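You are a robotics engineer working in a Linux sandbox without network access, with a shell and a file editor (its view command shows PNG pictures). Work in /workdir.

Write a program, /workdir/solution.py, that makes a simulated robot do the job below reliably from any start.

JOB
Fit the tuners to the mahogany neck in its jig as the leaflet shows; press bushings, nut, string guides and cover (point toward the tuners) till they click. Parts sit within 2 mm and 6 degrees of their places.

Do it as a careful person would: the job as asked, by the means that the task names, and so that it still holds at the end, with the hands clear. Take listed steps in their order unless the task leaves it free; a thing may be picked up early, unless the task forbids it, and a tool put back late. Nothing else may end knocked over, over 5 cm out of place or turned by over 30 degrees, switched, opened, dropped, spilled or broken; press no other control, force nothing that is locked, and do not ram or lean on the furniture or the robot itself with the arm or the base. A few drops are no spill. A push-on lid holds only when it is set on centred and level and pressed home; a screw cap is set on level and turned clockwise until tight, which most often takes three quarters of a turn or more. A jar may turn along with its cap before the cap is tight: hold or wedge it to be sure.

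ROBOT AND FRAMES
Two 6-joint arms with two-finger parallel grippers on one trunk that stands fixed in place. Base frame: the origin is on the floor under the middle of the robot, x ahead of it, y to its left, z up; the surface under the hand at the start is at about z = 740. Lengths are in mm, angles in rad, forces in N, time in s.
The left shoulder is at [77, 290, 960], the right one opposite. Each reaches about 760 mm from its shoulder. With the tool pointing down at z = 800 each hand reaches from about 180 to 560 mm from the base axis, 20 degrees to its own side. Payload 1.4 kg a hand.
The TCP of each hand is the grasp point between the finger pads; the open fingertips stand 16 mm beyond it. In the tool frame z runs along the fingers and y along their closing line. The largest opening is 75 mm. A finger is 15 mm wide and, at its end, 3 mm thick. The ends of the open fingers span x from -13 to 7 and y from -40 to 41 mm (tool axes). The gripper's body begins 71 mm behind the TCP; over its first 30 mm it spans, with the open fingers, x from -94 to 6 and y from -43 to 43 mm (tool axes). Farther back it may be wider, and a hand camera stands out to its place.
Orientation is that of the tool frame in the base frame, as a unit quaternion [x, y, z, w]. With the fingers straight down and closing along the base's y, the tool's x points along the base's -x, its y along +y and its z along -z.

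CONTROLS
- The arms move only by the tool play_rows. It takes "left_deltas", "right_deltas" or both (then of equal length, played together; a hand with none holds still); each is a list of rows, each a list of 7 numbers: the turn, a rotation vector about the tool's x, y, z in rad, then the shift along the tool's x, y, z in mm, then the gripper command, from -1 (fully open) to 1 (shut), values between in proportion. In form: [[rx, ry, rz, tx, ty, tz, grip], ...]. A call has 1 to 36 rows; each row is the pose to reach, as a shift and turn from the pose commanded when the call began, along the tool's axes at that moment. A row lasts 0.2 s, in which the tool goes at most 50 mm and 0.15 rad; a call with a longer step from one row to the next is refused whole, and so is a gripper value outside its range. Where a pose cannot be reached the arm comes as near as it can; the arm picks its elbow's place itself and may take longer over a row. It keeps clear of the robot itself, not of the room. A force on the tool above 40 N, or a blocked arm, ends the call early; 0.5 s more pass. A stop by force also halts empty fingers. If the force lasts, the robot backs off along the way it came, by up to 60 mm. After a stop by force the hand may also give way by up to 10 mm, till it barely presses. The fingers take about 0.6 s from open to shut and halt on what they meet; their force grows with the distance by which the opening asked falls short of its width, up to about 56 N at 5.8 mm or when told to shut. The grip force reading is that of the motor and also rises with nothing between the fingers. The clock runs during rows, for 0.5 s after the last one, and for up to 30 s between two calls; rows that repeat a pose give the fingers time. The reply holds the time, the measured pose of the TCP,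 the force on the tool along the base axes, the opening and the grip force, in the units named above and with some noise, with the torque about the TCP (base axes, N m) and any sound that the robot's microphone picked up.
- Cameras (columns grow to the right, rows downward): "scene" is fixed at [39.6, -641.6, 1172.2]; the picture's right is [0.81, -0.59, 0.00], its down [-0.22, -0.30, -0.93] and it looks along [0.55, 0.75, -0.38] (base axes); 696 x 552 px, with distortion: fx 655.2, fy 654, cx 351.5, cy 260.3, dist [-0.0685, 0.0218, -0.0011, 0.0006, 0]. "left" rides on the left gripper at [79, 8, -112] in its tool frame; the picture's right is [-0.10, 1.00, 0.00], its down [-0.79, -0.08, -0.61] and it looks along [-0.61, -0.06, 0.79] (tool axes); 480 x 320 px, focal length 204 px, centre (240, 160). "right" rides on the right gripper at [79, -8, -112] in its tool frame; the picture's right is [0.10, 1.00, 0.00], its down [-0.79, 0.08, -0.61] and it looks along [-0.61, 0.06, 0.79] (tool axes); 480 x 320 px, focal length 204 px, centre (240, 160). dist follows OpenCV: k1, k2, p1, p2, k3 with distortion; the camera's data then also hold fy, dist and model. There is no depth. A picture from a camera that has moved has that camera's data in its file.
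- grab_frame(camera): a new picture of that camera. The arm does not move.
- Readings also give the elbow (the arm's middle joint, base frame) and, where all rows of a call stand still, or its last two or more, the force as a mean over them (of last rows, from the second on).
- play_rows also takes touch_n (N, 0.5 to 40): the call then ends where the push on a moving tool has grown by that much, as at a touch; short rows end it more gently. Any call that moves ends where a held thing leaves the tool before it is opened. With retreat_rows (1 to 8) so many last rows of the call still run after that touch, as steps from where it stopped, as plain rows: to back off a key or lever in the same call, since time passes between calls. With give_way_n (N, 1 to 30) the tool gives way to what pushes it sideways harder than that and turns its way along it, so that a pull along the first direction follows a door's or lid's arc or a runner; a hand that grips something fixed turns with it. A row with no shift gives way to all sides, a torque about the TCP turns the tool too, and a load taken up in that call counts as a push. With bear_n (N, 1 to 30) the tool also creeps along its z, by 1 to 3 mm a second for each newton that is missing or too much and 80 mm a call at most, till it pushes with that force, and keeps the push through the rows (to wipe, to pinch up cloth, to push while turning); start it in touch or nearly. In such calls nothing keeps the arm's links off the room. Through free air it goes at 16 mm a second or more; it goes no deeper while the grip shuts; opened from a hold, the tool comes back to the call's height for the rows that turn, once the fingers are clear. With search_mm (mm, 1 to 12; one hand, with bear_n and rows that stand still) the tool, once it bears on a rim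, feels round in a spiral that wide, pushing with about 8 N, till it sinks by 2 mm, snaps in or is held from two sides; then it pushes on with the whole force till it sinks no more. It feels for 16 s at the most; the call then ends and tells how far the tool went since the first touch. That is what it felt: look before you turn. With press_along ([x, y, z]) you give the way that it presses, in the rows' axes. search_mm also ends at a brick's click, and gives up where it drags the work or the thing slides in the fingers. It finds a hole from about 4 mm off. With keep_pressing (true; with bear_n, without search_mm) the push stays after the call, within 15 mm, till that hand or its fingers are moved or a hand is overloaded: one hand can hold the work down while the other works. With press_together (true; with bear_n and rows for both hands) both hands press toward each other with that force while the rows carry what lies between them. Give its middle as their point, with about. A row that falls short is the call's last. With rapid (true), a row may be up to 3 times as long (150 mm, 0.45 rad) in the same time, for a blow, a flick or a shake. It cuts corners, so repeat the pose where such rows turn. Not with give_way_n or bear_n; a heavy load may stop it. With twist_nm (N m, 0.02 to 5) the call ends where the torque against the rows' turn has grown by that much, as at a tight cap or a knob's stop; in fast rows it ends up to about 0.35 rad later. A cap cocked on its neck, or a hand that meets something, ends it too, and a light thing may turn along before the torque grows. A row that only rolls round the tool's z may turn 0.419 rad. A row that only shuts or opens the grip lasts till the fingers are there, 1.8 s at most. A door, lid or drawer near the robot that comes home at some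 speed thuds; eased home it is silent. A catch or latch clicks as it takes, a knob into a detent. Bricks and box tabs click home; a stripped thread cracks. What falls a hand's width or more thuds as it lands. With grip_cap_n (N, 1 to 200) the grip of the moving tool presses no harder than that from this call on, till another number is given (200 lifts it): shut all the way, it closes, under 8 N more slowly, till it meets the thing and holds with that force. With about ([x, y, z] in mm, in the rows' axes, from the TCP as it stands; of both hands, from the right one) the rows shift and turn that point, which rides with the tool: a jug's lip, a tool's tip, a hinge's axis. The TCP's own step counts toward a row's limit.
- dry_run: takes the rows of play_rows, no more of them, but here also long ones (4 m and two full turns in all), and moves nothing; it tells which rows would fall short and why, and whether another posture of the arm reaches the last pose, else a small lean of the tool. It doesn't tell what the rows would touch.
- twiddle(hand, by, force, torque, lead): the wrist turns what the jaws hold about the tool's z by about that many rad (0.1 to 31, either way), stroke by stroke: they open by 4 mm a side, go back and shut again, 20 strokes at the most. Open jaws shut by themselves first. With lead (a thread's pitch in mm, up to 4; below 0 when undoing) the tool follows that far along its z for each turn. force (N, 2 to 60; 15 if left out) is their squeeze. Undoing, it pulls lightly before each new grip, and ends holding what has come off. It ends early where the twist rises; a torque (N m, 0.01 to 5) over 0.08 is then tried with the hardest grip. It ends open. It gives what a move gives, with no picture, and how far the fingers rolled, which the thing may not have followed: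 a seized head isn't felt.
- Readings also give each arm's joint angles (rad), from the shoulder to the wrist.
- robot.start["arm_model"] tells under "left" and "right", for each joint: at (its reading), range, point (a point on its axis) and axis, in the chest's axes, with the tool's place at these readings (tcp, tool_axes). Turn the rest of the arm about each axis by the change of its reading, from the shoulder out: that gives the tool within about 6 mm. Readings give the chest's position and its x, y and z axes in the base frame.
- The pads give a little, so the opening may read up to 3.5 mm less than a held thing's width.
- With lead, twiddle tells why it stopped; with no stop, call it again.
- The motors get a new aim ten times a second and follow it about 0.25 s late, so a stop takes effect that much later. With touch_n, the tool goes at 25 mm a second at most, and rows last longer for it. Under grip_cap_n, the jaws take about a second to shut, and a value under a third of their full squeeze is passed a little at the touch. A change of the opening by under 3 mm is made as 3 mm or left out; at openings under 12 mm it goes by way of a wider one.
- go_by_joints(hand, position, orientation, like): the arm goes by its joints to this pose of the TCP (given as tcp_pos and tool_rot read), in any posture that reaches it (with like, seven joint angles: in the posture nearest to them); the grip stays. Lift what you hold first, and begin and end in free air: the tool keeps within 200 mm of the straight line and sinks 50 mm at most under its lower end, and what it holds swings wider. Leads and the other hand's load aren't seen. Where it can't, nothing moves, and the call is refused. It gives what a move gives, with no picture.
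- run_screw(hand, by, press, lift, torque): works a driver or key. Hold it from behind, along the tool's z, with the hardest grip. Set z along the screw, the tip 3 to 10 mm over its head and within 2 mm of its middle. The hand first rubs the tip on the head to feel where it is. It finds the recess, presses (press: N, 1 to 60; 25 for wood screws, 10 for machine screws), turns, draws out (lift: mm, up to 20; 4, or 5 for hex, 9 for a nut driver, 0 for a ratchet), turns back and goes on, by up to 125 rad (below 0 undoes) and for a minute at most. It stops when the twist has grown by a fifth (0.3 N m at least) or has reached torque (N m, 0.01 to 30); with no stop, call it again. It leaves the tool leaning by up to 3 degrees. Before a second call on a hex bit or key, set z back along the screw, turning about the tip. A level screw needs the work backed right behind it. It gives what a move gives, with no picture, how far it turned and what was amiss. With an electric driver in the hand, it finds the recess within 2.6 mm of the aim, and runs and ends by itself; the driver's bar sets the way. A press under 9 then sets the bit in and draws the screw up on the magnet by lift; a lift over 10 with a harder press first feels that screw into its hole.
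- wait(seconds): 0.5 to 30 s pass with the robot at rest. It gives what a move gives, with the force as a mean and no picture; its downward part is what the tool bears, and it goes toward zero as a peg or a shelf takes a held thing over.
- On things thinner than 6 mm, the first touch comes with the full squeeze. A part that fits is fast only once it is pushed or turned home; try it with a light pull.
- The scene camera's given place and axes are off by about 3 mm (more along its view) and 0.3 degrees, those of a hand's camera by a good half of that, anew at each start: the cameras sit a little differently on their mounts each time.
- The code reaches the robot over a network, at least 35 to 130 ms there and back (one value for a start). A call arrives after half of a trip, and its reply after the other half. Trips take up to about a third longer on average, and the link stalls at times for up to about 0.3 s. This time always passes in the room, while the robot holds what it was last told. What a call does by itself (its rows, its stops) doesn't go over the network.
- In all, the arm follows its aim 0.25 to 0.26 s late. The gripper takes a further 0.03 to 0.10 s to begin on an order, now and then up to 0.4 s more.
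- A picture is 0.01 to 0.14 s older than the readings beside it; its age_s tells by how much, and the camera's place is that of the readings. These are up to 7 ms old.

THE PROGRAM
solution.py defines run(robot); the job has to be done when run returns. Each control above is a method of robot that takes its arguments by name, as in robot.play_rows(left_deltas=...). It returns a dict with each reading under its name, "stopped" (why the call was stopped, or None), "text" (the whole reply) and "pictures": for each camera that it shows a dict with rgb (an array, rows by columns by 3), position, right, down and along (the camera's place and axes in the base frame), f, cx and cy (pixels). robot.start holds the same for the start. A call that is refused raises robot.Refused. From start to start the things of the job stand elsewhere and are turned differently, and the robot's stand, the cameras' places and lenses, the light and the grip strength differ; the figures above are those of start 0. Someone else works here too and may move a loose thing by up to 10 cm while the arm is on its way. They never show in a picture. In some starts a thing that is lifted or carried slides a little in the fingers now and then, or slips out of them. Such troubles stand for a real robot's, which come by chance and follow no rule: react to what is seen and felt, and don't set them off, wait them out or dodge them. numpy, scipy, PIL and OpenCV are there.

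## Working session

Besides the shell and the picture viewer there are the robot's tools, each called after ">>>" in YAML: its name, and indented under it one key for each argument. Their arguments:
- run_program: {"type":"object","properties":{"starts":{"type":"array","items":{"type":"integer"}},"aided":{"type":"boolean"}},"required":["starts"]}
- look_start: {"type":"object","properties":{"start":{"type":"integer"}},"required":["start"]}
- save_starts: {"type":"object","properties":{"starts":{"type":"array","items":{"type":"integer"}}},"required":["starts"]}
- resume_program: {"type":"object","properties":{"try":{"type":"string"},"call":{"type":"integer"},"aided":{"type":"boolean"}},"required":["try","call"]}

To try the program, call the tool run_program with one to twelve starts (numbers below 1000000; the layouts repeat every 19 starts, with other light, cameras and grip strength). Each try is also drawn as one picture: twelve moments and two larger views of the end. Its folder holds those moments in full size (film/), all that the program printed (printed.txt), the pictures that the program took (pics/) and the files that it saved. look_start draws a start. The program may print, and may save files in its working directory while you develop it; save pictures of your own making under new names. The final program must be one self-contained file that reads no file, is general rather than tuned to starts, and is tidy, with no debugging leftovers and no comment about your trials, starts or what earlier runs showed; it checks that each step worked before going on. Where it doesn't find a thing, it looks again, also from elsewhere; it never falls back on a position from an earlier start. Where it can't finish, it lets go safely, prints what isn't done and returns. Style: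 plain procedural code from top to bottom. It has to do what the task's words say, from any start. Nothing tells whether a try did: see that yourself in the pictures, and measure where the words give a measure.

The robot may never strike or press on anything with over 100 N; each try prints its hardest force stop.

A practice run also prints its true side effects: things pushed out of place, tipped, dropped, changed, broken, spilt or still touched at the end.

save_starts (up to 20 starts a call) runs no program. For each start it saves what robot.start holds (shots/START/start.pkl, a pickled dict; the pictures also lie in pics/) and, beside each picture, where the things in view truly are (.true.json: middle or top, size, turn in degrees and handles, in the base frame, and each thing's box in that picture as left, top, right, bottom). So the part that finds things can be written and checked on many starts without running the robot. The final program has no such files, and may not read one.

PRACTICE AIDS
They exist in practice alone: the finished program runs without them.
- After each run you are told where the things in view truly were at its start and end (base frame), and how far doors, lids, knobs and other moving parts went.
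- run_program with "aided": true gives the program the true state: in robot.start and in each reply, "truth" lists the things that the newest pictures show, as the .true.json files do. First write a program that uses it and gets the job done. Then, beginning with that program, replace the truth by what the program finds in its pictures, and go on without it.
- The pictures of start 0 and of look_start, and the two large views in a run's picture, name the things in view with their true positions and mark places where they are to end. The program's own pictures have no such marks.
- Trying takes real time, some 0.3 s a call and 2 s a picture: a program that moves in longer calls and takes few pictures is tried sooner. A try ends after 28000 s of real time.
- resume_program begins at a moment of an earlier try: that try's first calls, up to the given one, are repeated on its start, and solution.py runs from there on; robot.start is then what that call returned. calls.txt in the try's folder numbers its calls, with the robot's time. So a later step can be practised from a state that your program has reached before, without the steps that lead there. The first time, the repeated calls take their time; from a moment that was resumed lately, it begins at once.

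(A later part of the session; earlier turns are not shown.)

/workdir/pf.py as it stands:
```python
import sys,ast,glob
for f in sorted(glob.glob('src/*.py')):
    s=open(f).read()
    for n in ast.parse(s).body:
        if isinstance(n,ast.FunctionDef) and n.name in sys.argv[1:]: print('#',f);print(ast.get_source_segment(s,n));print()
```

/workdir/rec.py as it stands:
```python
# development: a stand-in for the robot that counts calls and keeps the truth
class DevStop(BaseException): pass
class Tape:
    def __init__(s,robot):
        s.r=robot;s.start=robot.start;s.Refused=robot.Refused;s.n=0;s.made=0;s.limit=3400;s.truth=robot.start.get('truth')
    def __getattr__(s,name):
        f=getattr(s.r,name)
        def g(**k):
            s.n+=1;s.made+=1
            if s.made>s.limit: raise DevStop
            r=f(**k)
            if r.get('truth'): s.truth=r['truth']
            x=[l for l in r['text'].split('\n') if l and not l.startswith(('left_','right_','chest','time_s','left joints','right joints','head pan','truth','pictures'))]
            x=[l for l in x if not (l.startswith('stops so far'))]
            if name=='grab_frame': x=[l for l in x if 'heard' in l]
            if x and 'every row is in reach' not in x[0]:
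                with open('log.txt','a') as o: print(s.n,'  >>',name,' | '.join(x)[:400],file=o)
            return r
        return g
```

```bash
cd /workdir && ls && python build.py /tmp/cand.py && wc -l /tmp/cand.py good_091.py && cp good_091.py solution.py
```

```text
__pycache__
ba0.py
ba1.py
ba2.pkl
ba2.py
ba3.pkl
ba3.py
body2.pkl
body48.pkl
build.py
crops.py
dev.py
dims.py
ed.py
exp_body.txt
exp_drop.txt
exp_tuner.py
fin.py
fin2.py
fing.py
fnd.py
good_091.py
km.pkl
km.py
km2.py
lib.py
mk.py
mkdrop.sh
mon.txt
mont.py
n1.py
n10.py
n11.py
n12.py
n2.py
n3.py
n4.py
n5.py
n6.py
n7.py
n8.py
n9.py
nk.py
o1.txt
o2.txt
pf.py
pics
plot.py
queue.txt
rec.py
runs
sb.sh
shots
show.py
simarm.py
solution.py
src
src_bak_044
src_bak_047
src_bak_051
src_bak_056
src_bak_059
src_bak_060
src_bak_064
src_bak_069
src_bak_074
src_bak_080
src_bak_086
src_bak_091
src_bak_103
start0
t.py
t10.py
t11.py
t12.py
t13.py
t14.py
t15.py
t16.py
t17.py
t18.py
t19.py
t2.py
t20.py
t21.py
t22.py
t23.py
t24.py
t25.py
t26.py
t27.py
t28.py
t29.py
t3.py
t30.py
t31.py
t32.py
t33.pkl
t33.py
t34.py
t35.py
t36.py
t37.py
t38.py
t39.py
t4.py
t40.py
t41.py
t42.pkl
t42.py
t43.py
t5.py
t50.py
t51.py
t52.py
t53.py
t54.py
t55.py
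t56.py
t6.py
t60.py
t61.py
t62.py
t63.py
t64.py
t65.py
t66.py
t67.py
t68.py
t69.py
t7.py
t70.py
t71.py
t72.py
t73.py
t74.py
t75.py
t76.py
t77.py
t78.py
t79.py
t8.py
t80.py
t81.py
t82.py
t8h.py
t9.py
t90.py
t91.py
t92.py
t93.py
util.py
v
unused top: set()
undefined: set()
2995 lines
  2995 /tmp/cand.py
  2868 good_091.py
  5863 total
```

```bash
cd /workdir && diff good_091.py /tmp/cand.py
```

```text
404a405
> NECK_CORE = np.array([0, NECK_BALANCE, 15])  # the middle of the shank where the neck balances
1462c1463,1464
< NECK_WOODS = (((0.67, -0.05, -0.25), (0.08, 0.1, 0.6)), ((0.37, 0.1, -0.7), (0.06, 0.06, 0.45)))  # tones, and how far they vary
---
> # Tones of mahogany in the light, of rosewood and of mahogany in the shade, and how far they vary.
> NECK_WOODS = (((0.67, -0.05, -0.25), (0.08, 0.1, 0.6)), ((0.37, 0.1, -0.7), (0.06, 0.06, 0.45)), ((0.78, -0.25, -0.8), (0.1, 0.16, 0.5)))
1465,1466c1467,1477
< def neck_pattern():
<     """Points on and round the neck, and how each counts for mahogany, for rosewood and for a bright spot."""
---
> def neck_signs(view):
>     """Where a picture shows lit mahogany, rosewood, bright spots and any wood of the neck, with a blank margin round it."""
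>     tone = cv2.GaussianBlur(view.tone, (0, 0), 1.2)
>     woods = np.array([np.exp(-np.sum(((tone - mean) / spread) ** 2, -1) / 2) for mean, spread in NECK_WOODS])
>     spots = np.clip(3 * (tone[..., 2] - cv2.GaussianBlur(tone[..., 2], (0, 0), 6)), -1, 1)
>     signs = np.dstack([*(woods[:2] - 0.25), spots, woods.max(0) - 0.3]) * (view.mask == 0)[..., None]
>     return np.pad(signs, ((20, 20), (20, 20), (0, 0))).astype(np.float32)
> 
> 
> def top_scores(frames, views, signs):
>     """How well points on and round the neck's top fit the signs in the views, for each of these poses."""
1475c1486,1492
<     return np.array(rows)
---
>     points, weights = np.hsplit(np.array(rows), 2)
>     places, scores = apply(frames, points).astype(np.float32), 0
>     for view, sign in zip(views, signs):
>         pixels, depth = project(view.camera, places)
>         facing = np.clip(2 * np.einsum("nij,nj->ni", unit(view.camera[:3, 3] - places), frames[:, :3, 2]) - 0.2, 0, 1) * (depth > 20)
>         scores = scores + np.einsum("nij,ij,ni->n", sample(sign, pixels + 20)[..., :3], weights, facing)
>     return scores
1478,1483c1495,1510
< def neck_signs(view):
<     """Where a picture shows mahogany, rosewood and bright spots, with a blank margin round it."""
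<     tone = cv2.GaussianBlur(view.tone, (0, 0), 1.2)
<     woods = [np.exp(-np.sum(((tone - mean) / spread) ** 2, -1) / 2) - 0.25 for mean, spread in NECK_WOODS]
<     spots = np.clip(3 * (tone[..., 2] - cv2.GaussianBlur(tone[..., 2], (0, 0), 6)), -1, 1)
<     return np.pad(np.dstack([*woods, spots]) * (view.mask == 0)[..., None], ((20, 20), (20, 20), (0, 0))).astype(np.float32)
---
> def neck_skin():
>     """Patches of the neck's surface: their places, their normals times their areas, and how each sign counts for them."""
>     rows, cuts = [], np.r_[-66, -50:NUT_EDGE:7j, 130:491:9j, 520, NECK_END]
>     for start, end in zip(cuts, cuts[1:]):
>         y = (start + end) / 2
>         if y < NUT_EDGE:
>             side = np.array([(0.5, 0), (1, 0), (1, 7), (1, HEAD_TOP)]) * [np.interp(y, *np.array(HEAD_SIDE[1:]).T[::-1]), 1]
>         else:
>             side = np.array([(0.45, 1.5), (0.85, 9) if y < 491 else (1, 0), (1, 20), (1, FINGERBOARD_TOP)]) * [neck_half_width(y), 1]
>         corners = np.vstack([side, side[::-1] * [-1, 1]])
>         for corner, edge in zip(corners, np.roll(corners, -1, 0) - corners):
>             count, rosewood = max(round(length(edge) / 7), 1), corner[1] + edge[1] / 2 > 20
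>             area, weights = np.array([edge[1], 0, -edge[0]]) * (end - start) / count, (0, 0.5, 0, 0.5) if rosewood else (0, -0.3, 0, 1)
>             for x, z in corner + np.outer((np.arange(count) + 0.5) / count, edge):
>                 rows.append((x, start + (0.618 * len(rows)) % 1 * (end - start), z, *area, *weights))
>     return np.hsplit(np.array(rows, np.float32), [3, 6])
1486,1489c1513,1515
< def neck_scores(frames, views, signs):
<     """How well the neck's pattern fits the signs in the views, for each of these poses."""
<     pattern = neck_pattern()
<     places, scores = apply(frames, pattern[:, :3]).astype(np.float32), 0
---
> def bulk_scores(frames, views, signs):
>     """How much of the neck's wood the views show within its outline, for each of these poses, however it is rolled."""
>     (points, areas, weights), scores = neck_skin(), 0
1491,1493c1517,1522
<         pixels, depth = project(view.camera, places)
<         facing = np.clip(2 * np.einsum("nij,nj->ni", unit(view.camera[:3, 3] - places), frames[:, :3, 2]) - 0.2, 0, 1) * (depth > 20)
<         scores = scores + np.einsum("nij,ij,ni->n", sample(sign, pixels + 20), pattern[:, 3:], facing)
---
>         cameras = (inverse(frames) @ view.camera).astype(np.float32)
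>         sights = points - cameras[:, None, :3, 3]
>         local = sights @ cameras[:, :3, :3]
>         pixels = local[..., :2] * (FOCAL / np.maximum(local[..., 2:], 1)) + (CENTRE + 20).astype(np.float32)
>         shares = np.maximum(-np.einsum("nij,ij->ni", sights, areas), 0) / length(sights) ** 3 * (local[..., 2] > 20)
>         scores = scores + np.einsum("nij,ij,ni->n", sample(sign, pixels), weights, shares)
1497,1498c1526,1527
< def find_neck(views, centre, shifts, turns, roll=0.0):
<     """Finds the neck within so much of a centre and a roll: many guesses are improved, and ever fewer kept."""
---
> def find_neck(views, scoring, guess, shifts, turns):
>     """Finds the neck within so much of a guess at its pose: many guesses are improved, and ever fewer kept."""
1500c1529
<     limits = np.r_[turns, shifts]
---
>     limits, core = np.r_[turns, shifts], guess @ pose(position=NECK_CORE)
1504c1533,1534
<         frames = pose(turn(changes[:, :3] + roll * Y), centre + changes[:, 3:]) @ pose(position=-NECK_BALANCE * Y)
---
>         rotations = turn(changes[:, :3] * [1, 0, 1]) @ core[:3, :3] @ turn(changes[:, :3] * Y)
>         frames = pose(rotations, core[:3, 3] + changes[:, 3:]) @ pose(position=-NECK_CORE)
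1506c1536
<         score = np.concatenate([neck_scores(batch, views, blurred) for batch in np.array_split(frames, 16)])
---
>         score = np.concatenate([scoring(batch, views, blurred) for batch in np.array_split(frames, 16)])
1512a1543
>     return score.max()
1526c1557
<     find_neck(views, (135, 250, 764), (60, 60, 1), (0.002, 0.005, 0.1))
---
>     find_neck(views, top_scores, pose(position=(135, -5, 764)), (60, 60, 1), (0.002, 0.005, 0.1))
2422c2453
< NECK_WEIGHT, NECK_LEVEL, POST_TOP, NECK_OPENING = 4.0, 770.3, 796.6, 66.0
---
> NECK_WEIGHT, NECK_LEVEL, POST_TOP, NECK_OPENING, HEEL = 4.0, 770.3, 796.6, 66.0, 518.0
2425a2457,2468
> def map_bench_without_neck():
>     S.neck_known = False
>     map_obstacles()
>     S.neck_known = True
> 
> 
> def neck_between(head, heel):
>     """The upright pose of the neck with its head at one point and its heel toward another."""
>     across = unit(np.cross(heel - head, Z))
>     return pose(np.c_[across, unit(heel - head), np.cross(across, unit(heel - head))], head)
> 
> 
2435,2437c2478,2480
<     S.neck_known = False
<     map_obstacles()
<     S.neck_known = True
---
>     halfway = shifted(neck_between(start[:3, 3], (goal @ [0, HEEL, 0, 1])[:3]), 25 * Z)
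>     costs += 2 * np.isinf(reach_cost("left", halfway @ grips))
>     map_bench_without_neck()
2470a2514,2541
> def neck_is_tipped():
>     return S.body["neck"][2, 2] < np.cos(20 * DEG)
> 
> 
> def doubt_neck():
>     """Keeps the neck's landmarks out of use until it has been found anew."""
>     disturb("neck", [0.1, 0.5, 0.1, 50, 50, 50], NECK_CORE)
> 
> 
> def seek_neck():
>     """Looks for a neck that has moved: by turns for its top, as if it lay flat, and from several sides for its bulk."""
>     x, y = apply(S.body["neck"], NECK_CORE[None])[0, :2]
>     doubt_neck()
>     views = overview(np.clip(np.add((x, y), NECK_SEARCH), (-110, -250), (130, 480)), 250)
>     flat, S.neck_searches = pose(position=(x, y - NECK_BALANCE, 765)), S.neck_searches + 1
>     if S.neck_searches % 3 == 1:
>         find_neck(views, top_scores, flat, (110, 110, 25), (0.07, 0.05, 0.4))
>     elif find_neck(views, bulk_scores, flat, (110, 110, 25), (0.07, 1.5, 0.4)) > 0.12:
>         doubt_neck()
>         map_obstacles()
>         for spot in apply(S.body["neck"], np.outer([0, NECK_BALANCE, 490], Y)):
>             views += close_views(spot + 25 * Z, 60)
>         find_neck(views, bulk_scores, S.body["neck"], (25, 40, 25), (0.03, 0.4, 0.04))
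>         if neck_is_tipped():
>             return "tipped"
>         find_neck(views, top_scores, S.body["neck"], (8, 25, 8), (0.02, 0.2, 0.02))
> 
> 
2475,2481c2546,2548
<         if sought:
<             x, y = apply(known, NECK_BALANCE * Y[None])[0, :2]
<             targets = [(np.clip(x + i, -110, 130), np.clip(y + j, -250, 480)) for i, j in NECK_SEARCH]
<             views = overview(np.array(targets), 250)
<             roll = (0, 0.3, -0.3, 0, 0.7, -0.7)[S.neck_searches % 6]
<             find_neck(views, (x, y, 765), (110, 110, 25), (0.07, 0.3 if roll else 0.05, 0.4), roll)
<             S.neck_searches += 1
---
>         if sought and seek_neck() == "tipped":
>             S.neck_searches = 0
>             return
2514c2581
< def reach_round_neck(grip):
---
> def reach_round_neck(grip, opening=NECK_OPENING):
2517c2584
<     S.arm["left"].grip = 1 - NECK_OPENING / 37.5
---
>     S.arm["left"].grip = 1 - opening / 37.5
2520c2587
<     if look("left").neck_matches < 25:
---
>     if look("left").neck_matches < 25 and not neck_is_tipped():
2560a2628,2637
> def swing_neck_across():
>     """Swings first the heel and then the head over to the jig, so that one end is always low over a rest."""
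>     head, over_posts = S.body["neck"][:3, 3] + 18 * Z, neck_goal(POST_TOP + 18 - NECK_LEVEL)[:3, 3]
>     heel = (neck_goal(18) @ [0, HEEL, 0, 1])[:3]
>     frames = np.array([neck_between(each, heel) for each in (head, np.r_[head[:2], over_posts[2]], over_posts)])
>     if reach_cost("left", frames @ inverse(S.arm["left"].held.frame)).max() < np.inf:
>         for frame, pace in zip((shifted(S.body["neck"], 20 * Z), *frames), (6, 8, 6, 8)):
>             carry_neck(frame, pace)
> 
> 
2580a2658,2702
> def slanted_grip(yaw, pitch, lean, shortfall):
>     """The left tool's pose round the neck's core, leaning across the neck by this angle."""
>     return pose(turn(-Y * lean) @ pointing_down(yaw, pitch), NECK_CORE) @ pose(position=-shortfall * Z)
> 
> 
> def neck_landing(grip):
>     """The tool's pose in which a neck held in this grip rests on its cradle, flat or on one edge, and how awkward that is."""
>     rolls = np.arange(-30, 46, 5) * DEG
>     edges = np.outer(np.sign(rolls) * HEAD_SIDE[1][0], X)
>     tools = neck_berth() @ pose(turn(np.outer(rolls, Y)), edges) @ pose(position=-edges) @ grip
>     costs = (rolls / 0.2) ** 2 + np.minimum(clash_cost(tools, NECK_OPENING), 25)
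>     costs += reach_cost("left", tools) + 0.3 * reach_cost("left", shifted(tools, 30 * Z)) + body_cost("left", tools, NECK_OPENING)
>     return tools[costs.argmin()], costs.min()
> 
> 
> def right_neck():
>     """Takes a tipped neck as the fingers can get at it, and lets it down on its cradle; the opening tells how it is rolled in them."""
>     arm = S.arm["left"]
>     choices = np.array([(yaw * DEG, pitch * DEG, lean * DEG, shortfall) for yaw in (-90, 90) for pitch in (-10, 5, 20)
>                         for lean in range(-20, 101, 4) for shortfall in (-2, 1, 4, 7)])
>     leans, shortfalls = choices[:, 2:].T
>     openings = np.interp(leans / DEG, [30, 90], [NECK_OPENING - 2, 44])
>     tools = S.body["neck"] @ np.array([slanted_grip(*choice) for choice in choices])
>     map_bench_without_neck()
>     costs = np.interp(abs(leans) / DEG, [12, 40, 65, 80], [0, 4, 4, 2]) + 0.03 * (shortfalls + 2) ** 2 + clash_cost(tools, openings, stroke=20)
>     costs += sum(0.2 * (reach_cost("left", each) + body_cost("left", each, openings)) for each in (tools, shifted(tools, 45 * Z)))
>     costs += [0.2 * sum(neck_landing(slanted_grip(yaw, pitch, each, 0))[1] for each in (lean, np.pi / 2)) for yaw, pitch, lean, _ in choices]
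>     if costs.min() == np.inf:
>         raise Setback("the tipped neck is out of reach")
>     yaw, pitch, lean, shortfall = choices[costs.argmin()]
>     doubt_neck()
>     reach_round_neck(slanted_grip(yaw, pitch, lean, shortfall), openings[costs.argmin()])
>     set_fingers("left", 0)
>     bear("left", NECK_WEIGHT)
>     glide("left", shifted(tool_pose("left"), 45 * Z), 5)
>     for lift in (35, 20, 0):
>         slant = np.interp(arm.width, [25, 38, 43, 45], [90 * DEG, 60 * DEG, 42 * DEG, min(lean, 35 * DEG)])
>         landing, cost = neck_landing(slanted_grip(yaw, pitch, slant, shortfall))
>         if arm.width < 15 or cost == np.inf or glide("left", shifted(landing, lift * Z), 5)["stopped"]:
>             raise Setback("the tipped neck doesn't get to its cradle")
>     bear("left", 0.0)
>     leave_neck()
>     S.body["neck"] = neck_berth()
> 
> 
2614a2737,2739
>     if neck_is_tipped():
>         right_neck()
>         see_neck()
2623a2749,2750
>         if neck_offsets(neck_goal())[0, 0] > 95:
>             swing_neck_across()
```

```bash
cd /workdir && sed -n 1,120p /tmp/cand.py && grep -n "^def " /tmp/cand.py | awk -F'[ (]' '{printf "%s ", $2}'
```

```text
"""Fits tuners, neck, bushings, nut, cover and string guides as the leaflet shows.

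Lengths are in mm and angles in rad. Poses are 4 x 4 matrices in the bench frame: the origin lies
on the floor under the middle of the blue nest, y runs along the jig toward the heel, z is up.
"""
import cv2
import numpy as np
from scipy.spatial.transform import Rotation


class Record:
    """A bundle of named values."""

    def __init__(self, **values):
        vars(self).update(values)


S = Record()  # all that the program knows about the robot and the bench
HANDS = ("left", "right")
SIDE = {"left": 1.0, "right": -1.0}
X, Y, Z = np.eye(3)
DEG = np.pi / 180


class Setback(Exception):
    """A step did not work out and has to be tried afresh."""


class Defeat(Exception):
    """A step did not work out however often it was tried."""


# ---------------------------------------------------------------- geometry

def turn(vector):
    return Rotation.from_rotvec(vector).as_matrix()


def turn_of(matrix):
    return Rotation.from_matrix(matrix[..., :3, :3]).as_rotvec()


def pose(rotation=np.eye(3), position=(0, 0, 0)):
    rotation, position = np.asarray(rotation, float), np.asarray(position, float)
    result = np.zeros(np.broadcast_shapes(rotation.shape[:-2], position.shape[:-1]) + (4, 4))
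    result[..., :3, :3], result[..., :3, 3], result[..., 3, 3] = rotation, position, 1
    return result


def inverse(frame):
    return np.linalg.inv(frame)


def apply(frame, points):
    return points @ np.swapaxes(frame[..., :3, :3], -1, -2) + frame[..., None, :3, 3]


def shifted(frame, shift):
    return pose(frame[..., :3, :3], frame[..., :3, 3] + shift)


def twisted(frame, twist, centre=None):
    """The frame turned by twist[:3] about the centre and shifted by twist[3:]."""
    centre = frame[:3, 3] if centre is None else centre
    rotation = turn(twist[:3])
    return pose(rotation @ frame[:3, :3], rotation @ (frame[:3, 3] - centre) + centre + twist[3:])


def twist_between(start, end):
    return np.r_[turn_of(end[:3, :3] @ start[:3, :3].T), end[:3, 3] - start[:3, 3]]


def length(vectors):
    return np.sqrt(np.sum(np.square(vectors), axis=-1))


def unit(vectors):
    return vectors / (length(vectors)[..., None] + 1e-12)


def pointing_down(yaw=0.0, pitch=0.0, roll=0.0):
    """Tool orientation; a positive pitch swings the fingers away from the hand's camera."""
    return turn(Z * yaw) @ turn(-Y * pitch) @ turn(X * roll) @ np.diag([-1.0, 1, -1])


# ---------------------------------------------------------------- arm model

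JOINTS = [0, 1, 3, 4, 5, 6]
LOWER = np.array([-2.583, -1.536, 0.035, -1.536, 0.035, -2.059])
UPPER = np.array([3.019, 2.059, 3.054, 1.536, 3.107, 2.059])
WRIST = np.array([-43.0, 0, -167])
UPPER_ARM, FOREARM, WRIST_LINK, ELBOW_BEND = 264.0, 252.2, 73.5, 0.2402


def joint_angles(hand, tool):
    """Inverse kinematics for tool poses in the base frame; NaN where out of reach."""
    side, rotation = SIDE[hand], tool[..., :3, :3]
    wrist = tool[..., :3, 3] + rotation @ WRIST - [60, 300 * side, 960]
    azimuth = np.arctan2(wrist[..., 1], wrist[..., 0])
    out = np.stack([np.cos(azimuth), np.sin(azimuth), 0 * azimuth], -1)
    across = np.stack([-out[..., 1], out[..., 0], 0 * azimuth], -1)
    fingers = rotation[..., 2]
    dip = np.arctan2(np.sum(fingers * out, -1), fingers[..., 2]) % (2 * np.pi)
    swing = np.pi / 2 + side * np.arcsin(np.clip(np.sum(fingers * across, -1), -1, 1))
    axis = -np.cos(dip)[..., None] * out + np.sin(dip)[..., None] * Z
    roll = np.arctan2(np.sum(axis * rotation[..., 1], -1), -np.sum(axis * rotation[..., 0], -1))
    radius = np.hypot(wrist[..., 0], wrist[..., 1]) - 20 - WRIST_LINK * np.sin(dip)
    height = wrist[..., 2] - WRIST_LINK * np.cos(dip)
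    cosine = (radius**2 + height**2 - UPPER_ARM**2 - FOREARM**2) / (2 * UPPER_ARM * FOREARM)
    bend = np.arccos(np.where(abs(cosine) < 1, cosine, np.nan))
    lift = np.arctan2(radius, height) - np.arctan2(FOREARM * np.sin(bend), UPPER_ARM + FOREARM * np.cos(bend))
    elbow = bend + ELBOW_BEND
    return np.stack([-side * azimuth, lift, elbow, dip - lift - elbow, swing, -side * roll], -1)


def joint_axes(hand, angles):
    """The axis of each joint, a point on each axis, and the tool's pose, in the base frame."""
    model, frame = S.arm[hand].model, np.eye(4)
    axes, points = unit(np.array(model["axis"])[JOINTS]), np.array(model["point"])[JOINTS] + 960 * Z
    for k, rotation in enumerate(turn(axes * (angles - np.array(model["at"])[JOINTS])[:, None])):
turn turn_of pose inverse apply shifted twisted twist_between length unit pointing_down joint_angles joint_axes error_modes true_camera tool_pose reading_for loosen call take_readings forget begin project rays on_level sample edge_geometry best_peaks fill silhouette robot_mask shelf_gap mat_tone read_camera snap fit_fingers outline_marks rectangle circle bench_marks neck_half_width neck_marks expect_body disturb match_marks locate look nest_in anchor centre_origin expect_bench sphere_directions solid turned_solid rounded block hidden shape with_up attitudes tipped tuner_shape part_shapes ground_blocks map_ground ground_at evidence choose sights_of visible_skin visible_edges unhidden resting_lift resolution in_sight rough_poses edge_errors refine appraise views_on new_part identify spots_of middle_of distance_to overlap lies_within is_doubtful find_parts other reach_cost body_cost with_lag relax command_of rows_for play falls_short check_grip friction_band follow jacobian nudge press bear straight glide miss_of settle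 clear_height rise above sweep park travel can_reach set_fingers viewpoint view_of nest_sides_found find_nest measure_fingers neck_signs top_scores neck_skin bulk_scores find_neck survey overview views_behind recount search_round search_bench gripper_points grip_choices righting_costs part_grips map_obstacles clash_cost tilt_cost pose_cost fitting_cost table_cost handiest upright_spin spun equal_goals unspun finishing_costs pick_costs free_spots rested releases onward_costs staging plan_move pressing_poses plan_drag landmarks_in close_views inspect find_loose refit star is_there measure slot_signs find_nut_top approach_of squeezed feasible_move drag reach_round lifts_neck pick held_poses see_held hover hold_over bring bear_down press_held beside_post lower_into let_go set_aside fetch sits_well enter found_in_place confirm tuner_place part_at seat_tuner seat_tuners map_bench_without_neck neck_between neck_grip neck_goal neck_berth neck_offsets neck_is_down neck_is_on_posts neck_is_tipped doubt_neck seek_neck see_neck see_carried_neck steer_neck reach_round_neck leave_neck grasp_neck release_neck carry_neck swing_neck_across carry_neck_over put_neck_down slanted_grip neck_landing right_neck draw_neck_in lower_neck mount_neck note_neck_in_place on_neck press_home jolt slide_into_slot insert fit_part drop_covered_marks lay_down free_hands see_jig accomplish check_neck withdraw run 
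```

```bash
cd /workdir && python build.py && cp solution.py cand_106.py && rm -rf src_bak_106 && cp -r src src_bak_106 && python -c "import ast;ast.parse(open('solution.py').read())" && python pf.py mount_neck accomplish run withdraw see_neck carry_neck carry_neck_over
```

```text
unused top: set()
undefined: set()
2995 lines
# src/j_neck.py
def see_neck():
    """Measures where the neck lies, by views of its head, its middle and its heel; seeks it if it has moved."""
    known = S.body["neck"]
    for sought in (False, True):
        if sought and seek_neck() == "tipped":
            S.neck_searches = 0
            return
        disturb("neck", [0.003, 0.02, 0.005, 1.5, 1.5, 1], NECK_BALANCE * Y)
        disturb("jig", [0, 0, 0.001, 0.4, 0.4, 0], 240 * Y)
        views = overview(apply(S.body["neck"], np.outer([-45, 60, 250, 490], Y))[:, :2], 210)
        note("neck", views=views, off=list(neck_offsets(neck_goal())), neck=dg(S.body["neck"]), truth_=trf("mahog", 0))
        matches = [view.neck_matches for view in views] or [0]
        if np.mean(matches) > max(70 - 10 * S.setbacks, 40) and min(matches) > max(20 - 2 * S.setbacks, 8):
            S.neck_searches = 0
            return
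    S.body["neck"] = known
    raise Setback("the neck isn't to be found")

# src/j_neck.py
def carry_neck(frame, pace):
    if glide("left", frame @ inverse(S.arm["left"].held.frame), pace)["stopped"]:
        raise Setback("the neck met something on its way")
    see_carried_neck(["left"], 2)

# src/j_neck.py
def carry_neck_over(frame):
    """Lifts the neck clear of the posts, levels it and brings it over this pose."""
    middle, goal = (apply(each, NECK_BALANCE * Y[None])[0] for each in (S.body["neck"], frame))
    carry_neck(shifted(S.body["neck"], max(POST_TOP + 4 - middle[2], 8) * Z), 6)
    carry_neck(shifted(frame, np.r_[0.85 * (middle - goal)[:2], POST_TOP + 20 - goal[2]]), 8)
    carry_neck(shifted(frame, (POST_TOP + 18 - goal[2]) * Z), 10)

# src/j_neck.py
def mount_neck():
    """Puts the neck on the tuners' posts, or sets it straight if it is on them."""
    see_neck()
    if neck_is_tipped():
        right_neck()
        see_neck()
    if S.setbacks and not neck_is_on_posts():
        if abs(neck_offsets(neck_goal())[0, 0]) < 95:
            grasp_neck(neck_berth())
            put_neck_down()
            see_neck()
        seat_tuners()
    if not neck_is_down():
        draw_neck_in()
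        grasp_neck(neck_goal())
        if neck_offsets(neck_goal())[0, 0] > 95:
            swing_neck_across()
        if not neck_is_on_posts():
            carry_neck_over(neck_goal())
        lower_neck()
        release_neck(neck_goal())
        see_neck()
    if not neck_is_down():
        raise Setback("the neck doesn't lie true")
    note_neck_in_place()

# src/z_run.py
def accomplish(task, step, *details):
    """Takes a step of the job, and takes it afresh after each setback."""
    outer = S.setbacks
    for S.setbacks in range(14):
        try:
            free_hands()
            if S.setbacks and S.neck_known:
                see_jig()
            if S.missed_at is not None:
                spot, S.missed_at = S.missed_at, None
                search_round(spot)
            step(*details)
            S.setbacks = outer
            for arm in S.arm.values():
                arm.refused = []
            return
        except (Setback, S.robot.Refused) as trouble:
            print(f"{task}: {trouble}")
            note("setback", trouble=str(trouble))
    raise Defeat

# src/z_run.py
def withdraw():
    """Takes the hands away from the work; what can't be set down in good order is lowered until it touches."""
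    for hand, arm in S.arm.items():
        try:
            free_hands()
        except (Setback, S.robot.Refused):
            pass
        try:
            if arm.held:
                lay_down(hand)
            park(hand)
        except (Setback, S.robot.Refused) as trouble:
            print(f"The {hand} hand stays where it is: {trouble}")

# src/z_run.py
def run(robot):
    begin(robot)
    work()
```

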